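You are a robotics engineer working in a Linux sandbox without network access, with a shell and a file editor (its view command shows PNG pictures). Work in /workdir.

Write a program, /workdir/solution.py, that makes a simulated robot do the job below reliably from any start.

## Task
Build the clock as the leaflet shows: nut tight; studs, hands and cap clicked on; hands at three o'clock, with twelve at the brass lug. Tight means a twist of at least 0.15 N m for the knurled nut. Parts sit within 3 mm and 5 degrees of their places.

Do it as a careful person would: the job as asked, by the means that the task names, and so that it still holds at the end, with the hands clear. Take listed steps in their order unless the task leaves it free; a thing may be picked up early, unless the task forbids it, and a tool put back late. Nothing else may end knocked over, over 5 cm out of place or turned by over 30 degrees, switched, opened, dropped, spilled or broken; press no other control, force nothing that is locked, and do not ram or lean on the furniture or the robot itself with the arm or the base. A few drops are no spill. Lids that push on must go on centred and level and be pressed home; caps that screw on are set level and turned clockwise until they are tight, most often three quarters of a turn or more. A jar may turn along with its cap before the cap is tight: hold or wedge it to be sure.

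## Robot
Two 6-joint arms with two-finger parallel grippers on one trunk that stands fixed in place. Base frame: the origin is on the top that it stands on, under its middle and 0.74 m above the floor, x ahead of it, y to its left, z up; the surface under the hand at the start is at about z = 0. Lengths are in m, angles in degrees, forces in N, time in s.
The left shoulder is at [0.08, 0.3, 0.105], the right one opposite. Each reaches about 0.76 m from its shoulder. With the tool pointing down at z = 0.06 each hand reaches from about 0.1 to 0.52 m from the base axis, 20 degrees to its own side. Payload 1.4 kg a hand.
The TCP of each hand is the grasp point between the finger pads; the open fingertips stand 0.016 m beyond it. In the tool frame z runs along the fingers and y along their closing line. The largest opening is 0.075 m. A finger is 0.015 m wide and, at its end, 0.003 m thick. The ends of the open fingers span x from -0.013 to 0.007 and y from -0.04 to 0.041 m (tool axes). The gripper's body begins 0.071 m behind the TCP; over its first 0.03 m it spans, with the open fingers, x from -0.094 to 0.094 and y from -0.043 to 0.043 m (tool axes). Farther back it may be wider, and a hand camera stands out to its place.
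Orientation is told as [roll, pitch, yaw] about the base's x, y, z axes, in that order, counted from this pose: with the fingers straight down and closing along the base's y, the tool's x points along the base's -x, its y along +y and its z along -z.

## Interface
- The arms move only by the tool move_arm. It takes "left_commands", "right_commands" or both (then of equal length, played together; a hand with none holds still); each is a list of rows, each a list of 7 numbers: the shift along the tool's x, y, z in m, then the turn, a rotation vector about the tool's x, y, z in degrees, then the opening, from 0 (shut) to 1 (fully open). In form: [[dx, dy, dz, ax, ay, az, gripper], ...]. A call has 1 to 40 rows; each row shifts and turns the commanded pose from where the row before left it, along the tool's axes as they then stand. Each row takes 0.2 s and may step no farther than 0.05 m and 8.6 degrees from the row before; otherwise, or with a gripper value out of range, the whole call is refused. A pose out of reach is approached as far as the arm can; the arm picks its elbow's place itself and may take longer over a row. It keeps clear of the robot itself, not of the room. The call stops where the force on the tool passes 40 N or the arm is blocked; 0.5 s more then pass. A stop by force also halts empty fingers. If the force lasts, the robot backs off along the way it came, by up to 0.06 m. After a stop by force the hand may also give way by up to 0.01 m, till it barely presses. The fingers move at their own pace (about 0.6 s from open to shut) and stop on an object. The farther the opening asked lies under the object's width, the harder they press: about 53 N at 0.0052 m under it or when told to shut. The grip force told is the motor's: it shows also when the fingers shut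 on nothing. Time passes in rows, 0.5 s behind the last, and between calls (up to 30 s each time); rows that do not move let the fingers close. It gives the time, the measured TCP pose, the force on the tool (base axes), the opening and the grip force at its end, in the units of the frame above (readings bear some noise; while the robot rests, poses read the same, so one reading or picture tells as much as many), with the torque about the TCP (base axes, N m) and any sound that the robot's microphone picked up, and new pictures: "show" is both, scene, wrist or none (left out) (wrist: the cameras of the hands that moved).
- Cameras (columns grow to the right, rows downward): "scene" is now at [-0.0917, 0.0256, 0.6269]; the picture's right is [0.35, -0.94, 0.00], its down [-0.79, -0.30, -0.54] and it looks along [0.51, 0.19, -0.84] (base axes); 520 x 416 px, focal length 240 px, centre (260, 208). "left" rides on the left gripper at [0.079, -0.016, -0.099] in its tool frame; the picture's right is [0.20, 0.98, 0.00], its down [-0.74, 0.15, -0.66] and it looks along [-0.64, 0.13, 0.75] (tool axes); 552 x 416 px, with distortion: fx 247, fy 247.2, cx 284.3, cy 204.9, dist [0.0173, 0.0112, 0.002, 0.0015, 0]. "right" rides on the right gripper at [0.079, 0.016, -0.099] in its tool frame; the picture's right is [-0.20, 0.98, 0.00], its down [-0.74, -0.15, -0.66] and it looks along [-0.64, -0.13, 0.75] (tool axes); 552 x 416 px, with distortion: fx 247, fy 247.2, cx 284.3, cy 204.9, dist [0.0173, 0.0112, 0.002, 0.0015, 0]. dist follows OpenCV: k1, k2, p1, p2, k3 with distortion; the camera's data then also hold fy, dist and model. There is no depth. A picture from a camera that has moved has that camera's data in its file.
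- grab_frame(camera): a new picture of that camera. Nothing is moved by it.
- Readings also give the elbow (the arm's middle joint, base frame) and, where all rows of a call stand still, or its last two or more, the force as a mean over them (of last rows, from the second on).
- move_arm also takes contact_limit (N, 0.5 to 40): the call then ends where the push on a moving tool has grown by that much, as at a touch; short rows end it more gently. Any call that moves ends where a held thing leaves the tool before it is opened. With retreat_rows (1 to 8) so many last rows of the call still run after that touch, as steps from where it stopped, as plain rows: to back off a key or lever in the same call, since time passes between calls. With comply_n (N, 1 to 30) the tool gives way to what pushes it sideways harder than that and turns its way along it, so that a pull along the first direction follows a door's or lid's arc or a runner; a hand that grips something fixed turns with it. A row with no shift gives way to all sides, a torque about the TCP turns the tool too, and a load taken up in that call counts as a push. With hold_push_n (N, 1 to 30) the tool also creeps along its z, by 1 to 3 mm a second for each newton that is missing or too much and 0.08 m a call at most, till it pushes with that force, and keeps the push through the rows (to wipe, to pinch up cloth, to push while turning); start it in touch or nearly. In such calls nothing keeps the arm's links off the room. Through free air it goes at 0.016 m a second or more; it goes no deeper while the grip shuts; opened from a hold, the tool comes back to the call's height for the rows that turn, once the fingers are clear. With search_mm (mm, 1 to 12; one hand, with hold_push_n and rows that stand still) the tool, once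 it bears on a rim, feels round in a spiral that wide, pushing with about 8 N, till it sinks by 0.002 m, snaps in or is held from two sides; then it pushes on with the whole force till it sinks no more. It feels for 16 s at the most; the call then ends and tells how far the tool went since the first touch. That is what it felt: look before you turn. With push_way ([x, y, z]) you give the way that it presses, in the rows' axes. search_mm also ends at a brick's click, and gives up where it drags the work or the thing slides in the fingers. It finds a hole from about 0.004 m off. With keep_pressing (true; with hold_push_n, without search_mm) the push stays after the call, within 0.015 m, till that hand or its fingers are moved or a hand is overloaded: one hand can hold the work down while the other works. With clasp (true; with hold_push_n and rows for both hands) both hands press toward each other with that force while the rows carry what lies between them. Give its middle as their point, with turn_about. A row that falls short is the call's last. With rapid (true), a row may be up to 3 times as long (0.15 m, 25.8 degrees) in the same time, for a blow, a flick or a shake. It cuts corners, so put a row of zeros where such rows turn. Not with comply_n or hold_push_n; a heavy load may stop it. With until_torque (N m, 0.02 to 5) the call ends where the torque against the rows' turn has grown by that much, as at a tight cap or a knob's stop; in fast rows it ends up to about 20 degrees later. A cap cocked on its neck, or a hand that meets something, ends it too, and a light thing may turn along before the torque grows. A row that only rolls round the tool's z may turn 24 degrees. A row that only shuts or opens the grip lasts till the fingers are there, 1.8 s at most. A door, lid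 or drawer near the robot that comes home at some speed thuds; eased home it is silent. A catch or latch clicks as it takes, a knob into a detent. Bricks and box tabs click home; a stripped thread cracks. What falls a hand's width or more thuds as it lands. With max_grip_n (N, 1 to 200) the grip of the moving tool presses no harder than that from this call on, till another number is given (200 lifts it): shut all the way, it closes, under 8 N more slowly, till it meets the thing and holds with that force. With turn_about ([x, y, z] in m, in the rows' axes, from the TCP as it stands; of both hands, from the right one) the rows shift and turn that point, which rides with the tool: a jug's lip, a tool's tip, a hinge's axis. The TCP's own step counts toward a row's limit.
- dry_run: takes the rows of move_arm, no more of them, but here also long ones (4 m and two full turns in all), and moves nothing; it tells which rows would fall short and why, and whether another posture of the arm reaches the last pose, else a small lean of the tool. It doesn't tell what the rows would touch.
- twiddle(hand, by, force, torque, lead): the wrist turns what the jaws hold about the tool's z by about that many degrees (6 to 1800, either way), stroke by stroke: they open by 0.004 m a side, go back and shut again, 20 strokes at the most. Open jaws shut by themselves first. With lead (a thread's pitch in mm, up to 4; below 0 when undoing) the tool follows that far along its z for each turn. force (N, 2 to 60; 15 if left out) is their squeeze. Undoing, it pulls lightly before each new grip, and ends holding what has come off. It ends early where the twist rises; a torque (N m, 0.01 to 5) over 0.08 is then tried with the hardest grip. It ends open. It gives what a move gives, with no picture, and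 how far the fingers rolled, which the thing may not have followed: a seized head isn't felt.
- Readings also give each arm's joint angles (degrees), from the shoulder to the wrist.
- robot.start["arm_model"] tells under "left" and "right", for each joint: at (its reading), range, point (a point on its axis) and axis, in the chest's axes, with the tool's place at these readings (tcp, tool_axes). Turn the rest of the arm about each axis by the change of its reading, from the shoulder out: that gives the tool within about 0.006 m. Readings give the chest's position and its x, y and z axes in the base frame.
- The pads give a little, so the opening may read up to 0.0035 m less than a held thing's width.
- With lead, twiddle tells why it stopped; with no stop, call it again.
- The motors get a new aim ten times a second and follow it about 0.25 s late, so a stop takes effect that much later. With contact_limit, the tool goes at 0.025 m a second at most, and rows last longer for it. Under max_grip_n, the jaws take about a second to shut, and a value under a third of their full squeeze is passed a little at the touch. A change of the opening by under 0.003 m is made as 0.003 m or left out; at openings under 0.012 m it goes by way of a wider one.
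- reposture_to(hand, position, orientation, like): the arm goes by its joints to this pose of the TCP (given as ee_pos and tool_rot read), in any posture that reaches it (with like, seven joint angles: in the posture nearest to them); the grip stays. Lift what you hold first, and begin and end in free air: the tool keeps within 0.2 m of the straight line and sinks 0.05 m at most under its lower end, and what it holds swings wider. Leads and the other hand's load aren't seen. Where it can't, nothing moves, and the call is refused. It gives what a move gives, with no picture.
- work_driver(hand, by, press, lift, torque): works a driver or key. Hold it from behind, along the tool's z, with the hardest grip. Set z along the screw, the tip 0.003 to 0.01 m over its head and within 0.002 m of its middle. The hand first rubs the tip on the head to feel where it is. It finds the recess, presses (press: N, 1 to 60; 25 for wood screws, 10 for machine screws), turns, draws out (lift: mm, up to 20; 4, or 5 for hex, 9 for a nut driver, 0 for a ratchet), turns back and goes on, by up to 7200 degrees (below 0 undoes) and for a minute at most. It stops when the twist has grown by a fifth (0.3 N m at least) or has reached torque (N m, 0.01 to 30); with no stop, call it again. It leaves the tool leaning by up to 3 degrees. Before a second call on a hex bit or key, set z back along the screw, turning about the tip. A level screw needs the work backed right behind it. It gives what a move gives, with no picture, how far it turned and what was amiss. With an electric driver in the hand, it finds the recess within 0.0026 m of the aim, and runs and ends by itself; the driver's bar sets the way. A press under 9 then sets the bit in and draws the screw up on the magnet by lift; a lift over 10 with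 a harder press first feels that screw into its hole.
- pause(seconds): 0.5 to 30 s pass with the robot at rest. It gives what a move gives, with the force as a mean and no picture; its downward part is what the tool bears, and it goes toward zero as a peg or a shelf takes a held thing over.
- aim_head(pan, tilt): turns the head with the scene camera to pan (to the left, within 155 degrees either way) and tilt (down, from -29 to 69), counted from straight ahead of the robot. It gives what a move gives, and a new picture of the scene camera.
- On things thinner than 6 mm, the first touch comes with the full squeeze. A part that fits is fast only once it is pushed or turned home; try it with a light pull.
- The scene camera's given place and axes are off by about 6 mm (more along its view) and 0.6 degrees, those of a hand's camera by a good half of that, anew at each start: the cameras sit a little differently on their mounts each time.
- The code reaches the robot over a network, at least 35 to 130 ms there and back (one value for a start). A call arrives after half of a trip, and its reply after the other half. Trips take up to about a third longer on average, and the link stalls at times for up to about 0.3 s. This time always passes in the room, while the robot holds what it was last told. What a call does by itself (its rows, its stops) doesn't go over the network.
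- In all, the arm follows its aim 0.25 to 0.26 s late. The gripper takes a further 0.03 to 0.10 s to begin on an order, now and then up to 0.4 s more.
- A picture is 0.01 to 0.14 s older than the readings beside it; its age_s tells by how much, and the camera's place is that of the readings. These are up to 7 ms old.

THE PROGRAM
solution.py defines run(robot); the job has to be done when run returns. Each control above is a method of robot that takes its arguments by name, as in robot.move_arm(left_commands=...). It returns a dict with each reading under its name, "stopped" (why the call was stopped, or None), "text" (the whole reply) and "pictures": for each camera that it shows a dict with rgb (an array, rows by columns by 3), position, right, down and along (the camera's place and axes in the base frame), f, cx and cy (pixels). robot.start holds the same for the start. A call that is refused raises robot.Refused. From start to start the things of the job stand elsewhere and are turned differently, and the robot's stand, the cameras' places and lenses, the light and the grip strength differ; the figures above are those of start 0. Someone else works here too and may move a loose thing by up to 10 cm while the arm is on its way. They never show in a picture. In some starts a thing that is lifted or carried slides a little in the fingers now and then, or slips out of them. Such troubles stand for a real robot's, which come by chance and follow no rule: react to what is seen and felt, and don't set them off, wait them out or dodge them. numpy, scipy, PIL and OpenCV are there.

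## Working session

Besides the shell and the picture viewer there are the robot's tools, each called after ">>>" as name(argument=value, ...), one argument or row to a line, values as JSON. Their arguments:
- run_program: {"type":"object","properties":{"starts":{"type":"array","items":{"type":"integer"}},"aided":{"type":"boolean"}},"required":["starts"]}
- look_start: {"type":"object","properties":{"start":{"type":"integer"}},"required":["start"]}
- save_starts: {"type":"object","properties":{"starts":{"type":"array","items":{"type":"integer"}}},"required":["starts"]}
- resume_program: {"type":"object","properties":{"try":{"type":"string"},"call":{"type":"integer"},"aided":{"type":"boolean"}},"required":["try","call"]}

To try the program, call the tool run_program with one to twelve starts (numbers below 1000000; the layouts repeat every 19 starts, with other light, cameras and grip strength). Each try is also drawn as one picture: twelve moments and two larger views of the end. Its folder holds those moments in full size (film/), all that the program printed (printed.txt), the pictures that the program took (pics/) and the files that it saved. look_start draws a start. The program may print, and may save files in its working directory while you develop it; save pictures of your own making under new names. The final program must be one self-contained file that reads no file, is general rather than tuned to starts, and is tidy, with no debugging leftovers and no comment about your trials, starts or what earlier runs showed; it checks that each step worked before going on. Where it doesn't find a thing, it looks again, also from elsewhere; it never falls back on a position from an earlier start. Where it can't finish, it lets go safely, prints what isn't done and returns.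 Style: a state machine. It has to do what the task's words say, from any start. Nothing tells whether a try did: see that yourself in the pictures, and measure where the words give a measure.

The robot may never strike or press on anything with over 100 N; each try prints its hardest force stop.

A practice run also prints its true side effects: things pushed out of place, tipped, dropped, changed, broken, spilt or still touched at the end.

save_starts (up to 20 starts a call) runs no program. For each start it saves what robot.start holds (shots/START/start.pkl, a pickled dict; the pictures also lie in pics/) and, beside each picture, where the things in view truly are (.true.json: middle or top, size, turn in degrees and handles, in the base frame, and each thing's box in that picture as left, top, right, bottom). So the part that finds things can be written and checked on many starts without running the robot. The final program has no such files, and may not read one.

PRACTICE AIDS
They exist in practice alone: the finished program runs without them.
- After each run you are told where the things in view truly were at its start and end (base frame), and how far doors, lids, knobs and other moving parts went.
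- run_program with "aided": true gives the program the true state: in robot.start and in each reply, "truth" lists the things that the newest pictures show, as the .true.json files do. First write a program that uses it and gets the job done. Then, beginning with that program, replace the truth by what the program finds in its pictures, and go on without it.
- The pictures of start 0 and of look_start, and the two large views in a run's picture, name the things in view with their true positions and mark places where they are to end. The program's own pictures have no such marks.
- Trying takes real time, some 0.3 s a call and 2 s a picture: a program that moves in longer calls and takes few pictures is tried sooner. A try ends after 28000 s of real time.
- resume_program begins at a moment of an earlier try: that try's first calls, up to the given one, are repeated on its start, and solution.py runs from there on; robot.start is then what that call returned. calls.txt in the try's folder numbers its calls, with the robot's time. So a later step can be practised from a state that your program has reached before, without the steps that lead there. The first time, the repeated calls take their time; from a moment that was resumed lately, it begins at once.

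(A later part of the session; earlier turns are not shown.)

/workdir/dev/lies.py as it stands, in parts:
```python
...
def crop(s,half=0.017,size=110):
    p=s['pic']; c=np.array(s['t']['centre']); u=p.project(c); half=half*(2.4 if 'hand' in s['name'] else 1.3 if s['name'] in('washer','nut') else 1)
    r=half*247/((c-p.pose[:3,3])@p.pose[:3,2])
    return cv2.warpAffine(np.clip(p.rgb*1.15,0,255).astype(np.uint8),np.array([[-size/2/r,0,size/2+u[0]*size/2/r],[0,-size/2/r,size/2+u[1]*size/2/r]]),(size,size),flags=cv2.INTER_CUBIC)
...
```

View /tmp/m.png

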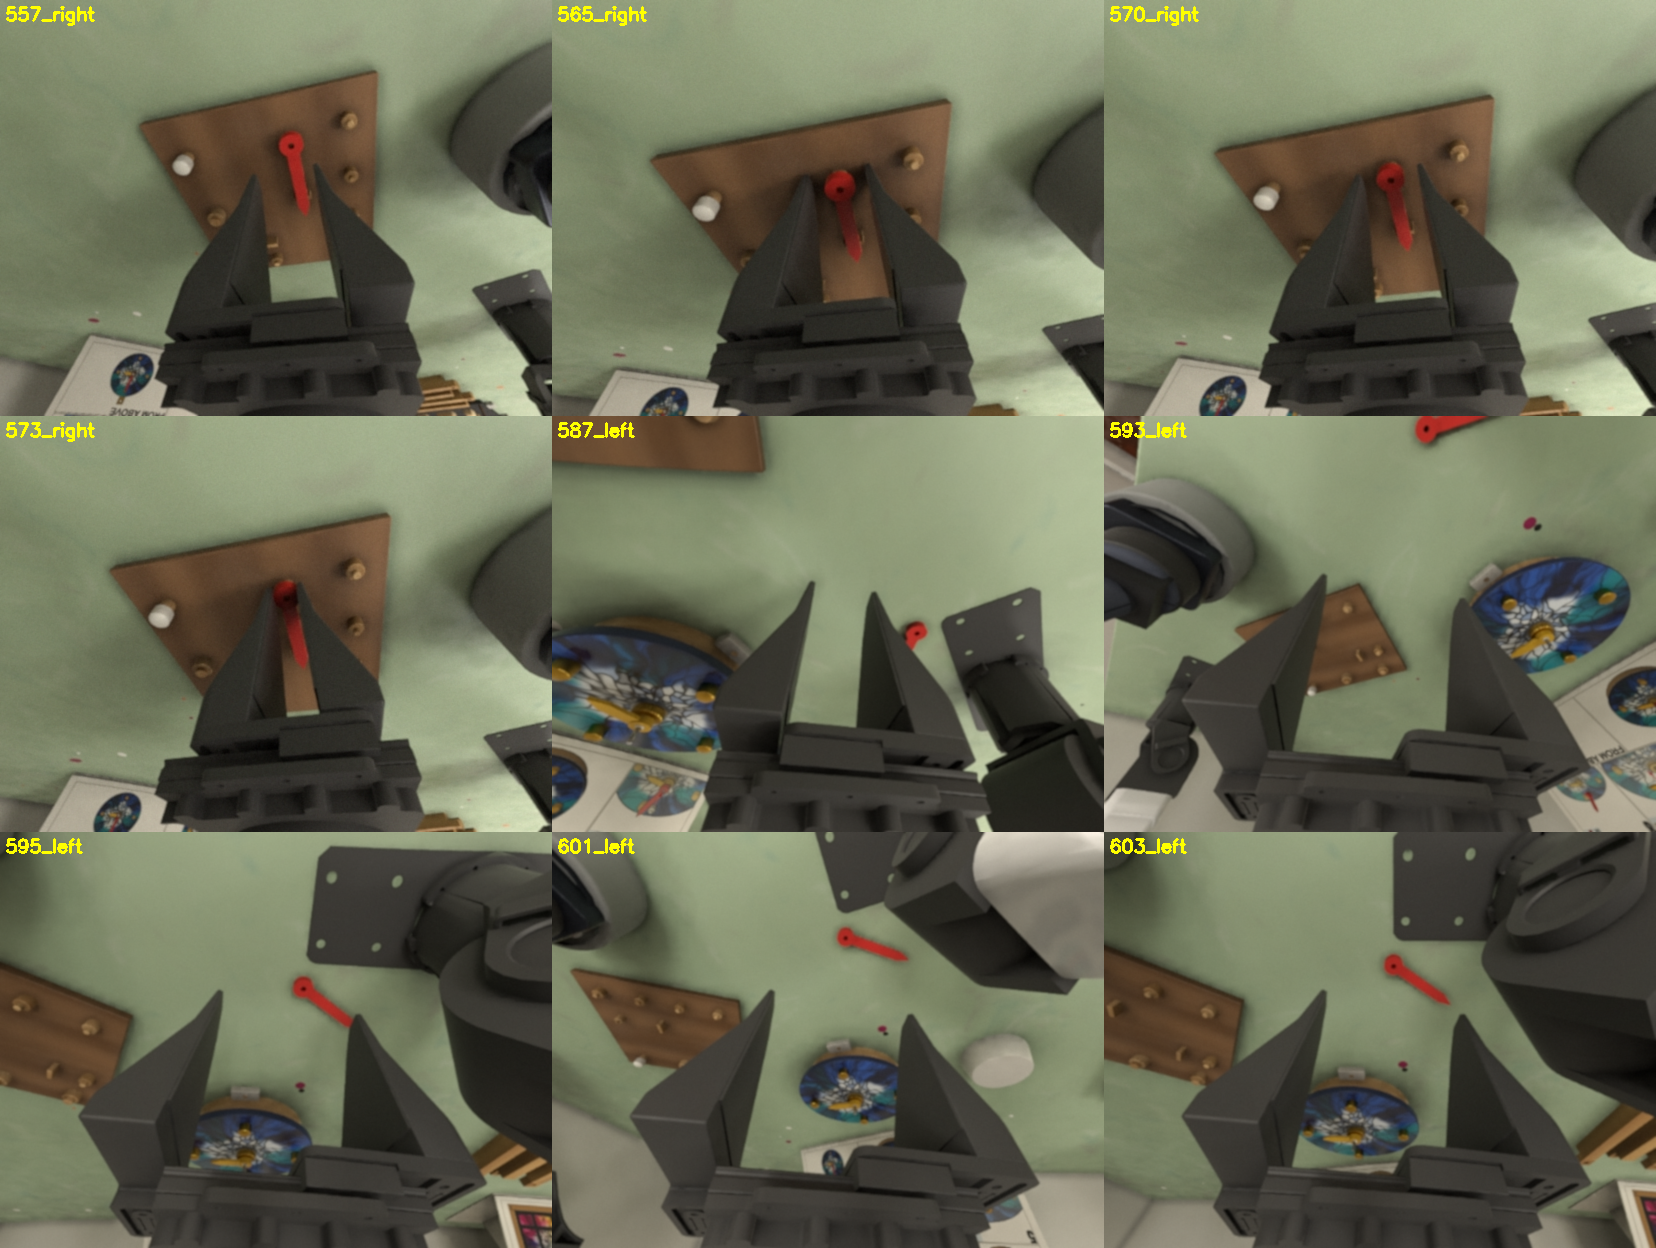

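```bash
cd /workdir; ls dev | head -80; cat dev/build.sh; cat dev/drops.py; cat dev/rec*.py 2>/dev/null | head -120
```

```text
base.py
board.pkl
build.sh
case.pkl
core.py
drop.py
dropm.py
drops.py
e1.py
e2.py
e3.py
ends.py
final.py
final_047.py
final_051.py
landed.py
layouts.py
lies.py
mont.py
ov.sh
rec.py
show.py
src_026
src_027
src_032
src_037
src_038
src_041
src_043
src_045
src_049
src_051
sub.py
t1.py
t10.py
t11.py
t12.py
t13.py
t14.py
t15.py
t16.py
t17.py
t18.py
t19.py
t2.py
t20.py
t21.py
t22.py
t23.py
t24.py
t25.py
t26.py
t27.py
t28.py
t29.py
t3.py
t30.py
t31.py
t32.py
t33.py
t34.py
t35.py
t36.py
t37.py
t38.py
t39.py
t4.py
t40.py
t41.py
t42.py
t43.py
t44.py
t45.py
t46.py
t47.py
t48.py
t5.py
t6.py
t7.py
t8.py
#!/bin/bash
# usage: [RESUME=path] [STOP=expr] build.sh [extra.py...]
cd /workdir; (cat src/*.py; echo; echo "RESUME = '$RESUME'"; echo "STOP = lambda job, st: ${STOP:-False}"; cat "$@" /dev/null; cat dev/rec.py) > solution.py; python -c "import ast;ast.parse(open('/workdir/solution.py').read())"

_DONE, _DROPPED, _RNG = [], set(), np.random.default_rng()
def _tname(self): return _NAMES.get(self.name, 'hour stud')
def _choose(self):
    if 'movement' not in self.rig.places: self.rig.places['movement'] = self.likely['movement'][0]
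    self.name = next((n for n in ORDER if n not in _DONE), None); self.setbacks = []
    _DONE.append(self.name)
    return State.FINISH if self.name is None else State.PICK
def _dump(self):
    rig, arm = self.rig, self.arm
    p = rig.case[:3, 3] + (0, 0, 0.05)
    rig.travel(arm, upright(p, arm.bearing(p))); arm.glide(upright(p - (0, 0, 0.022), arm.bearing(p))); self.release(0.04, 0.04)
def _set_on(self):
    rig, arm = self.rig, self.arm
    if self.name in _DROPPED:
        arm.look(); t = min(ROBOT.truth[_tname(self)], key=lambda t: norm(np.array(t['centre']) - tip_of(arm.tool)))
        log('RESULT', self.name, 'tilt', t['tilt'], 'setbacks', len(self.setbacks)); _dump(self); return State.CHOOSE
    _DROPPED.add(self.name)
    start = tip_of(arm.tool)
    for _ in range(200):
        p = np.r_[start[:2] + (rig.case[:2, 3] - start[:2]) * _RNG.uniform(0, .7) + _RNG.uniform(-0.03, 0.03, 2), _RNG.uniform(0.05, 0.085)]
        tool = upright(p, arm.bearing(p) + _RNG.uniform(-1, 1), _RNG.uniform(0.2, 0.7) * (self.name not in HANDS) + _RNG.uniform(-.1, .1))
        if norm((p - rig.case[:3, 3])[:2]) > 0.12 and rig.ease(arm, [tool]) > 1: break
    rig.travel(arm, tool, 0.01); arm.set_grip(self.width + 0.008); ROBOT.pause(seconds=2); arm.rise(0.03); arm.set_grip(0)
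    if not COLLECT: raise Setback('dropped on purpose')
    self.held = None; rig.park(arm); ROBOT.truth.pop(_tname(self), None); ROBOT.aim_head(pan=10, tilt=62)
    T = [t for t in ROBOT.truth.get(_tname(self), []) if not (abs(t['foot_top_z'][0] - .016) < .001 and t['tilt'] < 3) and all(norm(np.subtract(t['centre'], s)) > .004 for s in _SEEN)]
    if T:
        t = min(T, key=lambda t: norm(np.array(t['centre']) - p)); _SEEN.append(t['centre']); c = np.array(t['centre'])
        rig.places['x' + self.name] = frame((*c[:2], rig.ground(c))); POSTS['x' + self.name] = [(0, 0, 8, 15)]
        for picture in rig.views(c, rig.ground(c) + 0.06, (0, 70)):
            log('LANDED|%s|%r|%r' % (self.name, t, rig.ground(c)))
    return State.CHOOSE
_SEEN = []
def print(*a): pass
Job.choose, Job.set_on = _choose, _set_on
def _give_up(self):
    log('RESULT', self.name, 'FAILED', self.setbacks)
    if self.held is not None and self.arm.holds(self.width) and self.arm is self.rig.left: _dump(self)
    else: self.back_off()
    if self.name in self.rig.places:
        self.rig.places['x' + self.name] = self.rig.places.pop(self.name); POSTS['x' + self.name] = [(0, 0, 12, 15)]
    return State.CHOOSE
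Job.give_up = _give_up

# ---- development recorder
import pickle, traceback, os
np.set_printoptions(suppress=True, linewidth=200, precision=2)
_LOG, _CALLS, _FITS, _MOVES = [], [], [], []
_BASE = [0]
def ncall(): return _BASE[0] + len(_CALLS)
def log(*a):
    _LOG.append('[%d] ' % ncall() + ' '.join(('%.2f' % x) if isinstance(x, float) else str(x) for x in a))
def pp(pose):
    return '%s %s' % ((pose[:3, 3] / MM).round(1), Rotation.from_matrix(pose[:3, :3]).as_euler('xyz', degrees=True).round(1))
def true_pose(name, i=0):
    t = ROBOT.truth[name][i]
    return frame(np.r_[t['centre'][:2], t['foot_top_z'][0]]) @ turn(z=t['yaw'] * DEG)
def truth(name):
    return [(t['centre'], t['yaw'], t['tilt'], t['foot_top_z']) for t in ROBOT.truth.get(name, [])]
def state(arm, tag=''):
    r = arm.reply; s = arm.side
    log(tag, s, 'tip', (tip_of(arm.tool) / MM).round(1), 'F', r[s + '_force'], 'T', r[s + '_ft_torque'], 'open %.1f' % (r[s + '_opening'] / MM), r[s + '_finger_force'])
class Recorder:
    def __init__(self, robot):
        self._r = robot; self.start = robot.start; self.Refused = robot.Refused; self.truth = {}; self._see(robot.start)
    def _see(self, reply):
        names = {}
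        for t in reply.get('truth') or []: names.setdefault(t['name'], []).append(t)
        self.truth.update(names)
    def __getattr__(self, name):
        def call(**kw):
            reply = getattr(self._r, name)(**kw); self._see(reply)
            slim = {k: v for k, v in reply.items() if k != 'pictures'}
            slim['pictures'] = {c: {k: v for k, v in p.items() if k != 'rgb'} for c, p in (reply.get('pictures') or {}).items()}
            _CALLS.append((name, kw, slim))
            extra = [l for l in reply.get('text', '').split('\n') if l and not l.startswith(('heard: none', 'time_s', 'left_', 'right_', 'chest', 'head pan', 'stopped: None', 'stops so far', 'left joints allow', 'right joints allow'))]
            if extra and name not in ('grab_frame', 'aim_head'): log('  ~', name, ' | '.join(extra)[:330])
            return reply
        return call
_fit_model = fit_model
def fit_model(picture, solids, guess, spread, *a, **k):
    fit = _fit_model(picture, solids, guess, spread, *a, **k)
    _FITS.append(dict(call=picture.call, pose=picture.pose, cover=[c.astype(np.float32) for c in picture.cover] , solids=solids, guess=guess, spread=spread, a=a, k=k, fit=fit))
    return fit
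_init = Picture.__init__
def _new_init(self, data):
    _init(self, data); self.call = ncall()
Picture.__init__ = _new_init
_LOOKS = {}
_arm_look = Arm.look
def _new_look(self):
    p = _arm_look(self); _LOOKS[ncall()] = dict(pose=p.pose, cover=[c.astype(np.float32) for c in p.cover], tool=self.tool, opening=self.opening); return p
Arm.look = _new_look
_NAMES = {'washer': 'washer', 'nut': 'knurled nut', 'hour hand': 'hour hand', 'minute hand': 'minute hand', 'cap': 'centre cap', 'movement': 'clock movement', 'face': 'poured clock face', 'case': 'clock case', 'board': 'peg board'}
def near(name, pose):
    ts = ROBOT.truth.get(_NAMES.get(name, 'hour stud'), [])
    if not ts: return ''
    t = min(ts, key=lambda t: norm(np.array(t['centre'][:2]) - pose[:2, 3])); return 'T<%s %s %s %s>' % ((np.array(t['centre']) * 1000).round(), t['yaw'], t['tilt'], (np.array(t['foot_top_z']) * 1000).round())
log_arm = state
class _P(pickle.Pickler):
    def persistent_id(self, o):
        if o is ROBOT: return 'robot'
        if isinstance(o, type) and o.__name__ in ('Job', 'Rig', 'Arm', 'Calibration'): return o.__name__
        if isinstance(o, dict) and 'pictures' in o and 'time_s' in o: return ('reply', {k: v for k, v in o.items() if k != 'pictures'})
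    def reducer_override(self, o):
        if type(o).__name__ in ('Job', 'Rig', 'Arm', 'Calibration'): return object.__new__, (type(o),), o.__dict__
        return NotImplemented
class _U(pickle.Unpickler):
    def persistent_load(self, i): return ROBOT if i == 'robot' else i[1] if isinstance(i, tuple) else globals()[i]
def log_state(job, st):
    log('=====', st.name, job.name, 't=%.0f' % max(a.reply['time_s'] for a in (job.rig.left, job.rig.right)))
    with open('ck_%d_%s.pkl' % (ncall(), st.name), 'wb') as f: _P(f).dump((job, st.name, ncall(), ROBOT.truth))
    open('log.txt', 'w').write('\n'.join(_LOG) + '\n')
    if STOP and STOP(job, st): raise KeyboardInterrupt
_run = run
def run(robot):
    global ROBOT
    ROBOT = Recorder(robot)
    try:
        if RESUME:
            job, st, _BASE[0], known = _U(open(RESUME, 'rb')).load(); ROBOT.truth = {**known, **ROBOT.truth}; job.run(State[{'TURN_FACE': 'CHECK_FACE'}.get(st, st)])
        else: _run(ROBOT)
    except KeyboardInterrupt: pass
    except Exception: log(traceback.format_exc()); print(traceback.format_exc()[-600:])
    open('log.txt', 'w').write('\n'.join(_LOG) + '\n')
    seen = {}
    for f in _FITS: f['fit'] = tuple(f['fit']); f['solids'] = seen.setdefault(id(f['solids']), (f['solids'], [tuple(s) for s in f['solids']]))[1]
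    pickle.dump(dict(base=_BASE[0], calls=_CALLS, fits=_FITS, looks=_LOOKS, start={k: v for k, v in robot.start.items() if k != 'pictures'}), open('rec.pkl', 'wb'))
def log_loss(job):
    rig, arm = job.rig, job.arm
    try:
        arm.look()
        log('TRUTH', job.name, truth(_NAMES.get(job.name, 'hour stud')))
    except Setback as e: log('again', e)
```

View /tmp/ends_051.png

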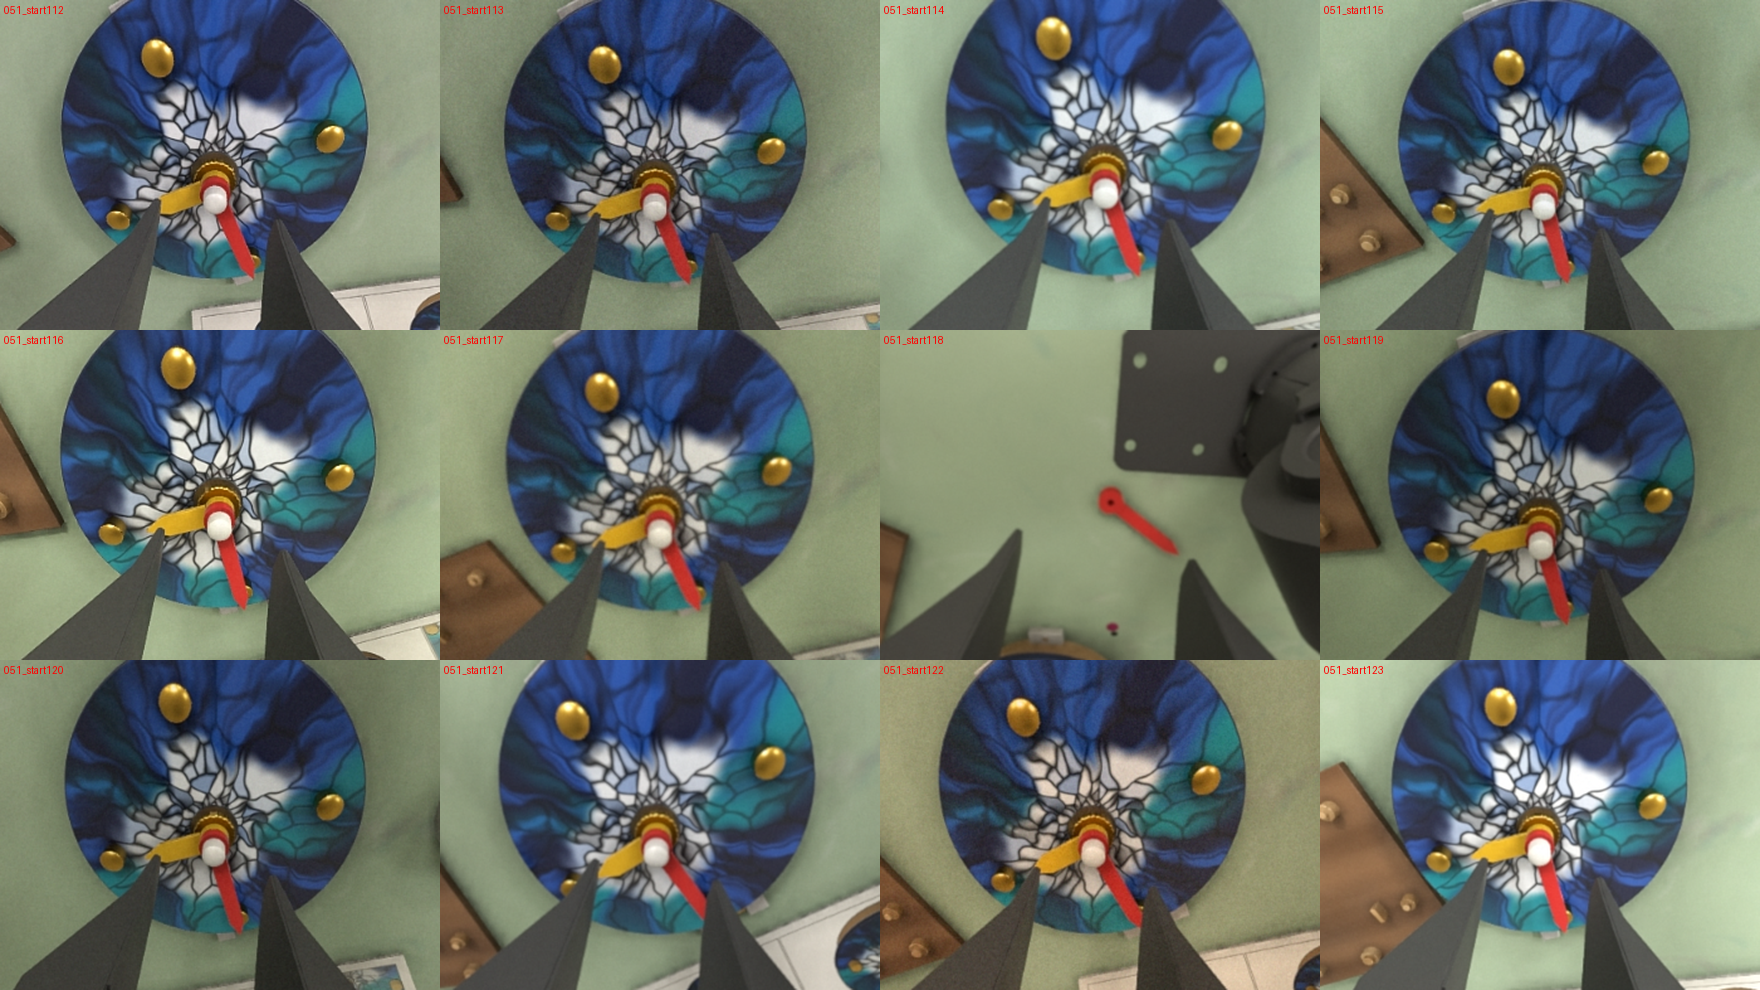

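```bash
cd /workdir && dev/build.sh && echo built
```

```text
built
```

>>> run_program(
  starts=[118,115,119,116],
  aided=true,
)

```text
start 118: the program ran to its end; ended at 924 s after 678 calls; force stops 0; side effects: none; picture: runs/052_start118/film.png
truly, at the start (base frame, m): clock movement middle [0.384, -0.111, 0.027], turned -22.0 degrees; poured clock face middle [0.326, 0.346, 0.034], turned -90.0 degrees; washer middle [0.261, -0.038, 0.018], turned -119.0 degrees; knurled nut middle [0.231, -0.091, 0.019], turned -119.0 degrees; hour stud middle [0.095, -0.09, 0.022], turned -119.0 degrees; hour hand middle [0.222, -0.025, 0.019], turned -119.0 degrees; minute hand middle [0.147, -0.078, 0.019], turned -29.0 degrees; drying puck middle [0.326, 0.346, 0.015], turned -110.0 degrees; clock case middle [0.357, 0.15, 0.021], turned -90.0 degrees; long frame rail middle [0.332, 0.505, 0.011], turned 0.0 degrees; clock leaflet middle [0.623, 0.175, 0.133], turned -74.0 degrees; short frame rail middle [0.332, 0.554, 0.011], turned 0.0 degrees; long frame rail middle [0.332, 0.603, 0.011], turned 0.0 degrees; peg board middle [0.18, -0.062, 0.01], turned -119.0 degrees; short frame rail middle [0.332, 0.652, 0.011], turned 0.0 degrees
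truly, at the end (base frame, m): poured clock face middle [0.336, 0.153, 0.03], turned -91.0 degrees; washer middle [0.336, 0.153, 0.035], turned -104.0 degrees; knurled nut middle [0.336, 0.153, 0.04], turned -106.0 degrees; hour stud middle [0.4, 0.15, 0.04], turned -72.0 degrees; hour stud middle [0.335, 0.088, 0.04], turned -80.0 degrees; hour stud middle [0.272, 0.154, 0.04], turned -71.0 degrees; hour stud middle [0.338, 0.216, 0.04], turned -139.0 degrees; hour hand middle [0.336, 0.136, 0.048], turned -92.0 degrees; minute hand middle [0.366, 0.152, 0.054], turned -91.0 degrees; centre cap middle [0.336, 0.153, 0.063], turned 16.0 degrees; long frame rail middle [0.332, 0.505, 0.011], turned 0.0 degrees; short frame rail middle [0.332, 0.554, 0.011], turned 0.0 degrees; long frame rail middle [0.332, 0.603, 0.011], turned 0.0 degrees; short frame rail middle [0.332, 0.652, 0.011], turned 0.0 degrees; drying puck middle [0.326, 0.346, 0.015], turned -110.0 degrees; peg board middle [0.18, -0.062, 0.01], turned -119.0 degrees
The clock is built.

start 115: the program ran to its end; ended at 936 s after 648 calls; force stops 0; side effects: none; picture: runs/052_start115/film.png
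truly, at the start (base frame, m): clock movement middle [0.462, -0.032, 0.027], turned 131.0 degrees; poured clock face middle [0.325, 0.348, 0.034], turned -82.0 degrees; washer middle [0.358, 0.006, 0.018], turned -83.0 degrees; knurled nut middle [0.365, -0.054, 0.019], turned -83.0 degrees; hour hand middle [0.319, -0.006, 0.019], turned -83.0 degrees; minute hand middle [0.289, -0.093, 0.019], turned 7.0 degrees; centre cap middle [0.372, -0.113, 0.021], turned -83.0 degrees; drying puck middle [0.325, 0.348, 0.015], turned -102.0 degrees; clock case middle [0.357, 0.15, 0.021], turned -90.0 degrees; long frame rail middle [0.332, 0.505, 0.011], turned 0.0 degrees; peg board middle [0.307, -0.06, 0.01], turned -83.0 degrees; short frame rail middle [0.332, 0.554, 0.011], turned 0.0 degrees; clock leaflet middle [0.676, 0.197, 0.133], turned -91.0 degrees; long frame rail middle [0.332, 0.603, 0.011], turned 0.0 degrees; short frame rail middle [0.332, 0.652, 0.011], turned 0.0 degrees
truly, at the end (base frame, m): poured clock face middle [0.336, 0.152, 0.03], turned -91.0 degrees; washer middle [0.337, 0.152, 0.035], turned -68.0 degrees; knurled nut middle [0.337, 0.152, 0.04], turned 19.0 degrees; hour stud middle [0.401, 0.15, 0.04], turned -47.0 degrees; hour stud middle [0.335, 0.088, 0.04], turned -59.0 degrees; hour stud middle [0.273, 0.153, 0.04], turned -23.0 degrees; hour stud middle [0.338, 0.216, 0.04], turned 71.0 degrees; hour hand middle [0.336, 0.135, 0.048], turned -92.0 degrees; minute hand middle [0.367, 0.151, 0.054], turned -91.0 degrees; centre cap middle [0.337, 0.152, 0.063], turned -11.0 degrees; long frame rail middle [0.332, 0.505, 0.011], turned 0.0 degrees; short frame rail middle [0.332, 0.554, 0.011], turned 0.0 degrees; long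 frame rail middle [0.332, 0.603, 0.011], turned 0.0 degrees; short frame rail middle [0.332, 0.652, 0.011], turned 0.0 degrees; drying puck middle [0.325, 0.348, 0.015], turned -102.0 degrees; peg board middle [0.307, -0.06, 0.01], turned -83.0 degrees
The clock is built.

start 119: the program ran to its end; ended at 957 s after 610 calls; force stops 0; side effects: none; picture: runs/052_start119/film.png
truly, at the start (base frame, m): clock movement middle [0.492, -0.046, 0.027], turned 103.0 degrees; poured clock face middle [0.242, 0.386, 0.034], turned -89.0 degrees; washer middle [0.312, 0.004, 0.018], turned -100.0 degrees; knurled nut middle [0.302, -0.055, 0.019], turned -100.0 degrees; hour hand middle [0.272, 0.004, 0.019], turned -100.0 degrees; minute hand middle [0.218, -0.071, 0.019], turned -10.0 degrees; clock case middle [0.357, 0.15, 0.021], turned -90.0 degrees; long frame rail middle [0.332, 0.505, 0.011], turned 0.0 degrees; clock leaflet middle [0.659, 0.202, 0.133], turned -88.0 degrees; short frame rail middle [0.332, 0.554, 0.011], turned 0.0 degrees; peg board middle [0.244, -0.045, 0.01], turned -100.0 degrees; long frame rail middle [0.332, 0.603, 0.011], turned 0.0 degrees; short frame rail middle [0.332, 0.652, 0.011], turned 0.0 degrees
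truly, at the end (base frame, m): poured clock face middle [0.336, 0.152, 0.03], turned -91.0 degrees; washer middle [0.337, 0.152, 0.035], turned -81.0 degrees; knurled nut middle [0.337, 0.152, 0.04], turned -86.0 degrees; hour stud middle [0.401, 0.15, 0.04], turned -60.0 degrees; hour stud middle [0.336, 0.088, 0.04], turned -69.0 degrees; hour stud middle [0.273, 0.153, 0.04], turned -62.0 degrees; hour stud middle [0.338, 0.216, 0.04], turned -42.0 degrees; hour hand middle [0.336, 0.135, 0.048], turned -92.0 degrees; minute hand middle [0.367, 0.151, 0.054], turned -91.0 degrees; centre cap middle [0.337, 0.152, 0.063], turned 39.0 degrees; drying puck middle [0.242, 0.385, 0.015], turned -109.0 degrees; short frame rail middle [0.332, 0.554, 0.011], turned 0.0 degrees; long frame rail middle [0.332, 0.505, 0.011], turned 0.0 degrees; long frame rail middle [0.332, 0.603, 0.011], turned 0.0 degrees; short frame rail middle [0.332, 0.652, 0.011], turned 0.0 degrees; peg board middle [0.244, -0.045, 0.01], turned -100.0 degrees
Setback: the movement is not where it lay.
The clock is built.

start 116: the program ran to its end; ended at 939 s after 647 calls; force stops 0; side effects: none; picture: runs/052_start116/film.png
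truly, at the start (base frame, m): clock movement middle [0.462, -0.09, 0.027], turned -168.0 degrees; poured clock face middle [0.338, 0.364, 0.034], turned -79.0 degrees; washer middle [0.311, 0.012, 0.018], turned -97.0 degrees; knurled nut middle [0.304, -0.048, 0.019], turned -97.0 degrees; hour stud middle [0.193, 0.033, 0.022], turned -97.0 degrees; hour stud middle [0.187, -0.011, 0.022], turned -97.0 degrees; hour stud middle [0.182, -0.055, 0.022], turned -97.0 degrees; hour stud middle [0.176, -0.098, 0.022], turned -97.0 degrees; hour hand middle [0.27, 0.01, 0.019], turned -97.0 degrees; minute hand middle [0.22, -0.068, 0.019], turned -7.0 degrees; drying puck middle [0.338, 0.364, 0.015], turned -99.0 degrees; clock case middle [0.357, 0.15, 0.021], turned -90.0 degrees; clock leaflet middle [0.621, 0.205, 0.133], turned -81.0 degrees; long frame rail middle [0.332, 0.505, 0.011], turned 0.0 degrees; short frame rail middle [0.332, 0.554, 0.011], turned 0.0 degrees; peg board middle [0.245, -0.04, 0.01], turned -97.0 degrees
truly, at the end (base frame, m): poured clock face middle [0.337, 0.152, 0.03], turned -91.0 degrees; washer middle [0.337, 0.152, 0.035], turned -78.0 degrees; knurled nut middle [0.337, 0.152, 0.04], turned -39.0 degrees; hour stud middle [0.401, 0.15, 0.04], turned -56.0 degrees; hour stud middle [0.335, 0.088, 0.04], turned -66.0 degrees; hour stud middle [0.273, 0.153, 0.04], turned -60.0 degrees; hour stud middle [0.338, 0.216, 0.04], turned -40.0 degrees; hour hand middle [0.337, 0.135, 0.048], turned -92.0 degrees; minute hand middle [0.367, 0.151, 0.054], turned -92.0 degrees; centre cap middle [0.337, 0.152, 0.063], turned -24.0 degrees; short frame rail middle [0.332, 0.554, 0.011], turned 0.0 degrees; long frame rail middle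 [0.332, 0.505, 0.011], turned 0.0 degrees; long frame rail middle [0.332, 0.603, 0.011], turned 0.0 degrees; short frame rail middle [0.332, 0.652, 0.011], turned 0.0 degrees; drying puck middle [0.338, 0.363, 0.015], turned -99.0 degrees; peg board middle [0.245, -0.04, 0.01], turned -97.0 degrees
The clock is built.
```

```bash
cd /workdir && grep -n "=====" runs/052_start118/log.txt | tail -22; awk '/===== PICK minute hand/,/===== SET_ON minute/' runs/052_start118/log.txt | grep -v "touch\|settle" | cut -c1-220; sed -n '505,540p' runs/051_start118/calls.txt | tr '\n' ';'; echo; ls runs/051_start115/pics | grep png | tail -16 | tr '\n' ' '; echo; ls runs/051_start119/pics | grep png | tail -70 | tr '\n' ' '; ls runs/051_start118/film
```

```text
582:[507] ===== CHOOSE stud at 9 t=727
583:[507] ===== PICK hour hand t=727
606:[528] ===== SET_ON hour hand t=749
636:[551] ===== POINT_HAND hour hand t=770
640:[552] ===== SNAP hour hand t=770
645:[558] ===== INSPECT hour hand t=777
648:[560] ===== CHOOSE hour hand t=778
649:[560] ===== PICK minute hand t=778
673:[582] ===== HAND_OVER minute hand t=806
681:[591] ===== EXAMINE minute hand t=819
682:[591] ===== PICK minute hand t=819
703:[611] ===== SET_ON minute hand t=845
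733:[632] ===== POINT_HAND minute hand t=866
737:[633] ===== SNAP minute hand t=866
742:[639] ===== INSPECT minute hand t=873
745:[641] ===== CHOOSE minute hand t=874
746:[641] ===== PICK cap t=874
762:[655] ===== SET_ON cap t=894
783:[668] ===== SNAP cap t=910
789:[675] ===== INSPECT cap t=918
792:[677] ===== CHOOSE cap t=919
793:[677] ===== FINISH None t=919
[560] ===== PICK minute hand t=778
[560] travel left via 0 room 0.00 height 80.00
[561] travel right via 0 room 0.00 height 46.00
[563] board 0.93 264 [ 1.88 -2.61 -0.45 -0.18  0.44 -0.13]
[563] see minute hand 0.99 97 [-0.95  0.06  0.01  0.   -0.    0.24] T<[147. -78.  19.] -29.0 0 [16. 22.]>
[569]   ground off 0.62
[570] see minute hand 0.90 101 [-1.83  0.58 -0.04  0.    0.   -0.42] T<[147. -78.  19.] -29.0 0 [16. 22.]>
[578] see minute hand 0.95 103 [ 0.26  0.01 -0.03 -0.   -0.    0.54] T<[147. -78.  19.] -29.0 0 [16. 22.]>
[579] grip right tip [ 125.9 -102.2   16.9] F [1.0, 0.2, -0.1] T [-0.01, 0.0, 0.0] open 15.1 14.70
[580] grip right tip [ 125.9 -102.2   16.9] F [-0.7, 0.3, 0.0] T [-0.01, -0.04, 0.01] open 14.8 50.50
[581] see minute hand 1.00 39 [-0.23  0.3  -0.01  0.1  -0.1  -0.84] T<[147. -78.  19.] -29.0 0 [16. 22.]>
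[581] held [-0.8  0.3 15.9] [-179.8    0.  -179.5]
[582] ===== HAND_OVER minute hand t=806
[582] travel right via 0 room 0.00 height 46.92
[588] put right tip [138.8 130.5   1.6] F [0.5, 2.7, 4.1] T [-0.01, -0.02, 0.01] open 14.8 50.50
[591] ===== EXAMINE minute hand t=819
[591] ===== PICK minute hand t=819
[591] travel right via 0 room 0.00 height 51.00
[592] travel left via 0 room 0.00 height 61.00
[594] see minute hand 0.83 95 [ 4.44 -2.63  0.16 -0.   -2.   -0.01] T<[166. 150.   2.] -39.0 2 [-2.  7.]>
[599]   ground off 1.69
[600] see minute hand 0.83 110 [-1.24 -0.31 -0.11 -0.   -1.99  0.1 ] T<[166. 150.   2.] -39.0 2 [-2.  7.]>
[607] see minute hand 0.87 108 [-0.04  0.43 -0.06  0.   -1.99 -0.15] T<[166. 150.   2.] -39.0 2 [-2.  7.]>
[608] grip left tip [143.4 130.1   4.6] F [-0.2, -0.4, -0.3] T [0.01, 0.01, 0.01] open 15.5 10.00
[609] grip left tip [143.4 130.    4.6] F [1.5, -0.9, -0.7] T [-0.03, 0.02, 0.01] open 14.8 50.00
[610] see minute hand 1.00 39 [ 0.86 -0.53  0.03 -0.01 -2.4   0.81] T<[166. 150.   2.] -38.0 2 [-2.  7.]>
[610] held [-1.1 -0.5 16.9] [-180.    -0.1  179.4]
[611] ===== SET_ON minute hand t=845
505 731.0 s move_arm;506 731.1 s grab_frame;507 738.2 s move_arm;508 742.0 s move_arm;509 742.1 s grab_frame;510 743.3 s move_arm;511 745.2 s move_arm;512 746.0 s move_arm;513 746.8 s move_arm;514 747.5 s move_arm;515 748.3 s move_arm;516 748.3 s grab_frame;517 749.4 s move_arm;518 750.2 s move_arm;519 751.0 s move_arm;520 751.7 s move_arm;521 751.8 s grab_frame;522 754.1 s move_arm;523 755.3 s move_arm;524 755.4 s grab_frame;525 756.6 s move_arm;526 761.4 s move_arm;527 762.7 s move_arm;528 763.5 s move_arm;529 764.3 s move_arm;530 765.0 s move_arm;531 765.8 s move_arm;532 766.5 s move_arm;533 767.3 s move_arm;534 768.7 s move_arm;535 769.8 s move_arm;536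 775.2 s move_arm;537 781.3 s move_arm;538 781.3 s grab_frame;539 782.1 s move_arm;540 783.5 s move_arm;
659_right.png 670_left.png 675_left.png 677_left.png 679_left.png 682_left.png 684_left.png 686_left.png 691_left.png 694_left.png 697_left.png 700_left.png 706_left.png 709_left.png 712_left.png 721_left.png 
446_left.png 449_left.png 452_left.png 455_left.png 465_left.png 467_left.png 475_left.png 481_left.png 484_left.png 487_left.png 493_left.png 496_left.png 505_left.png 507_left.png 515_left.png 523_left.png 527_left.png 530_left.png 536_left.png 539_left.png 542_left.png 545_left.png 550_left.png 555_left.png 560_left.png 565_left.png 569_left.png 574_left.png 579_left.png 584_left.png 589_left.png 594_left.png 599_left.png 610_left.png 615_left.png 622_left.png 625_left.png 628_left.png 634_left.png 637_left.png 640_left.png 645_left.png 648_left.png 651_left.png 654_left.png 658_left.png 661_left.png 668_left.png 671_right.png 678_right.png 682_right.png 685_right.png 698_left.png 703_left.png 706_left.png 709_left.png 712_left.png 718_left.png 721_left.png 724_left.png 728_left.png 738_left.png 740_left.png 747_left.png 755_left.png 758_left.png 761_left.png 767_left.png 770_left.png 781_left.png 00_0s.png
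01_45s.png
02_85s.png
03_109s.png
04_158s.png
05_226s.png
06_314s.png
07_438s.png
08_605s.png
09_710s.png
10_839s.png
11_945s.png
```

```bash
cd /workdir && python - <<'EOF'
import cv2,numpy as np,json
def mont(run,fs,out,cols,crop=None):
    ims=[]
    for f in fs:
        im=cv2.imread('runs/%s/pics/%s.png'%(run,f))
        if crop: im=cv2.resize(im[crop[1]:crop[3],crop[0]:crop[2]],None,fx=crop[4],fy=crop[4],interpolation=cv2.INTER_CUBIC)
        cv2.putText(im,f,(5,20),0,0.6,(0,255,255),2); ims.append(im)
    while len(ims)%cols: ims.append(ims[0]*0)
    cv2.imwrite(out,np.vstack([np.hstack(ims[i:i+cols]) for i in range(0,len(ims),cols)]))
mont('051_start115',['670_left','675_left','677_left','679_left','682_left','684_left','686_left','691_left','694_left'],'/tmp/m1.png',3,(100,40,480,300,1.2))
mont('051_start119',['515_left','523_left','527_left','530_left','536_left','539_left','545_left','555_left','569_left','584_left','599_left','610_left','615_left','622_left','625_left','628_left','634_left','637_left','640_left','645_left'],'/tmp/m2.png',5,(210,110,370,250,2))
EOF
```

```text
(no output)
```

View /tmp/m1.png

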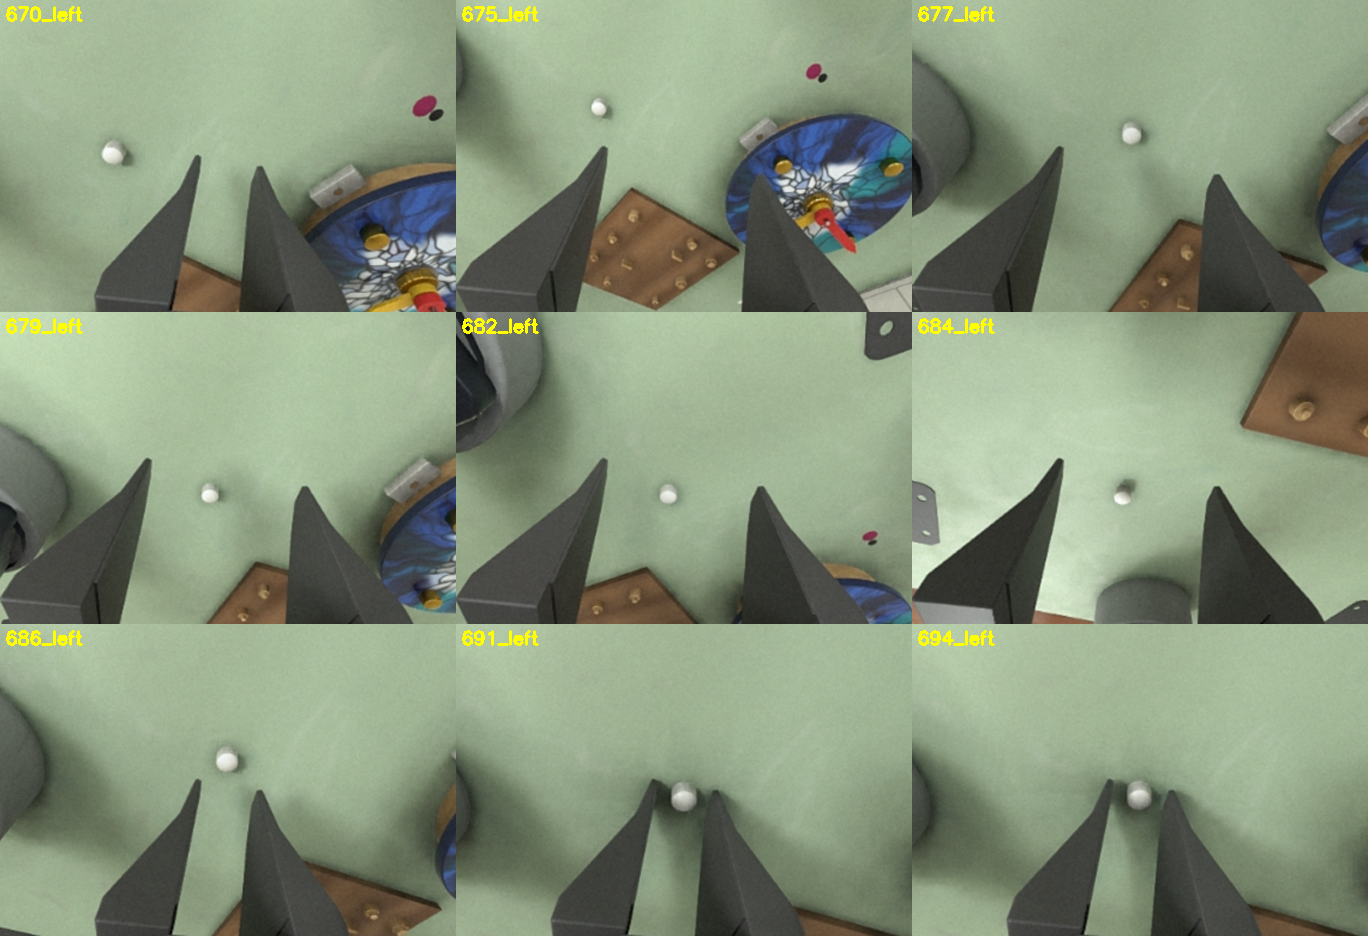

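View /tmp/m2.png

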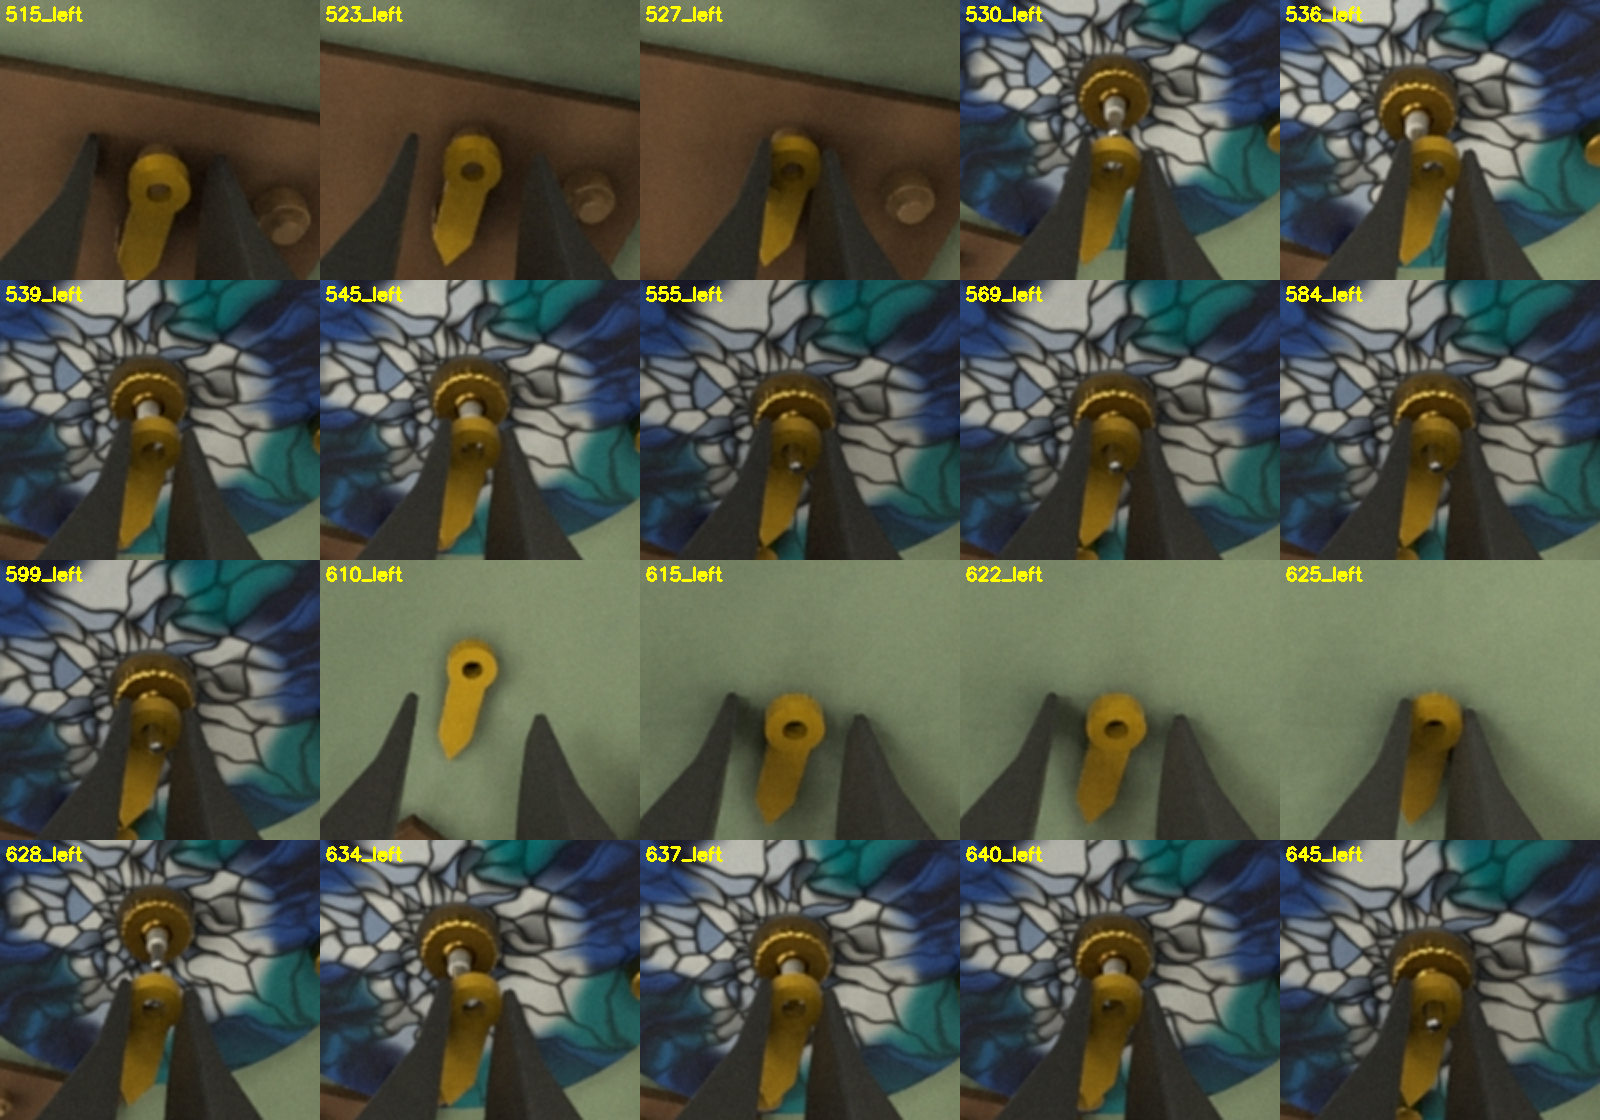

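```bash
cd /workdir && ls runs/052_start118/ck_59* && cat dev/base.py | head -40; cat dev/landed.py | head -30; grep -n "dry_run" -r dev/*.py | head
```

```text
runs/052_start118/ck_591_EXAMINE.pkl
runs/052_start118/ck_591_PICK.pkl
import numpy as np, cv2, pickle, time
from scipy.spatial.transform import Rotation as Rot
np.set_printoptions(suppress=True, linewidth=200)
R0 = np.diag([-1., 1., -1.])
def rpy2R(rpy): return Rot.from_euler('xyz', rpy, degrees=True).as_matrix() @ R0
def R2rpy(R): return Rot.from_matrix(R @ R0.T).as_euler('xyz', degrees=True)
def rv2R(v): return cv2.Rodrigues(np.asarray(v, float))[0]
def R2rv(R): return Rot.from_matrix(R).as_rotvec()
class Kin:
    def __init__(s, start, side):
        m = start['arm_model'][side]; s.idx = [i for i in range(7) if np.linalg.norm(m['axis'][i]) > .5]
        c = np.array(start['chest position'])
        s.q0 = np.radians(m['at'])[s.idx]; s.lim = np.radians(m['range'])[s.idx]
        s.pt = np.array(m['point'])[s.idx] + c
        s.ax = np.array(m['axis'])[s.idx]; s.ax /= np.linalg.norm(s.ax, axis=1)[:, None]
        s.p0 = np.array(m['tcp']) + c
        u, _, vt = np.linalg.svd(np.array(m['tool_axes']).T); s.R0 = u @ vt
    def fk(s, q, full=False):
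        R = np.eye(3); t = np.zeros(3); P = []; A = []
        for i in range(6):
            P.append(R @ s.pt[i] + t); A.append(R @ s.ax[i])
            Ri = rv2R(s.ax[i] * (q[i] - s.q0[i]))
            t = t + R @ (s.pt[i] - Ri @ s.pt[i]); R = R @ Ri
        p = R @ s.p0 + t
        if full: return p, R @ s.R0, np.array(P), np.array(A)
        return p, R @ s.R0
    def jac(s, q):
        p, R, P, A = s.fk(q, True)
        return p, R, np.vstack([np.cross(A, p - P).T, A.T])
    def ik(s, p, R, q=None, n=60):
        q = s.q0.copy() if q is None else np.array(q, float)
        for _ in range(n):
            pc, Rc, J = s.jac(q)
            e = np.r_[p - pc, R2rv(R @ Rc.T)]
            if np.abs(e).max() < 1e-5: break
            d = J.T @ np.linalg.solve(J @ J.T + 1e-5*np.eye(6), e)
            q = q + d * min(1, .3/np.abs(d).max())
        m = np.minimum(q - s.lim[:,0], s.lim[:,1] - q).min()
        return q, (np.degrees(m) if np.abs(e).max() < 1e-3 else -99)
class Arm:
import sys,glob,re,ast,numpy as np
for d in sorted(glob.glob('/workdir/runs/%s*'%sys.argv[1])):
    seen=[]
    for l in open(d+'/log.txt'):
        if 'LANDED' in l:
            m=re.search(r'LANDED (.*?) dropped on purpose in row (\d+) \[(.*?)\] (.*)',l)
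            if not m: print(l[:150]); continue
            T=[t for t in ast.literal_eval(m.group(4)) if not (abs(t[3][0]-.016)<.001 and t[2]<3) and all(np.linalg.norm(np.subtract(t[0],s))>.003 for s in seen)]
            seen+=[t[0] for t in T]
            print(d[-2:],m.group(1),'row',m.group(2),'tip',m.group(3).split(),[([int(c*1000) for c in t[0]],'tilt',t[2],[int(z*1000) for z in t[3]]) for t in T])
        elif 'SETBACK' in l or 'Traceback' in l: print('  ',l.strip()[:120])
```

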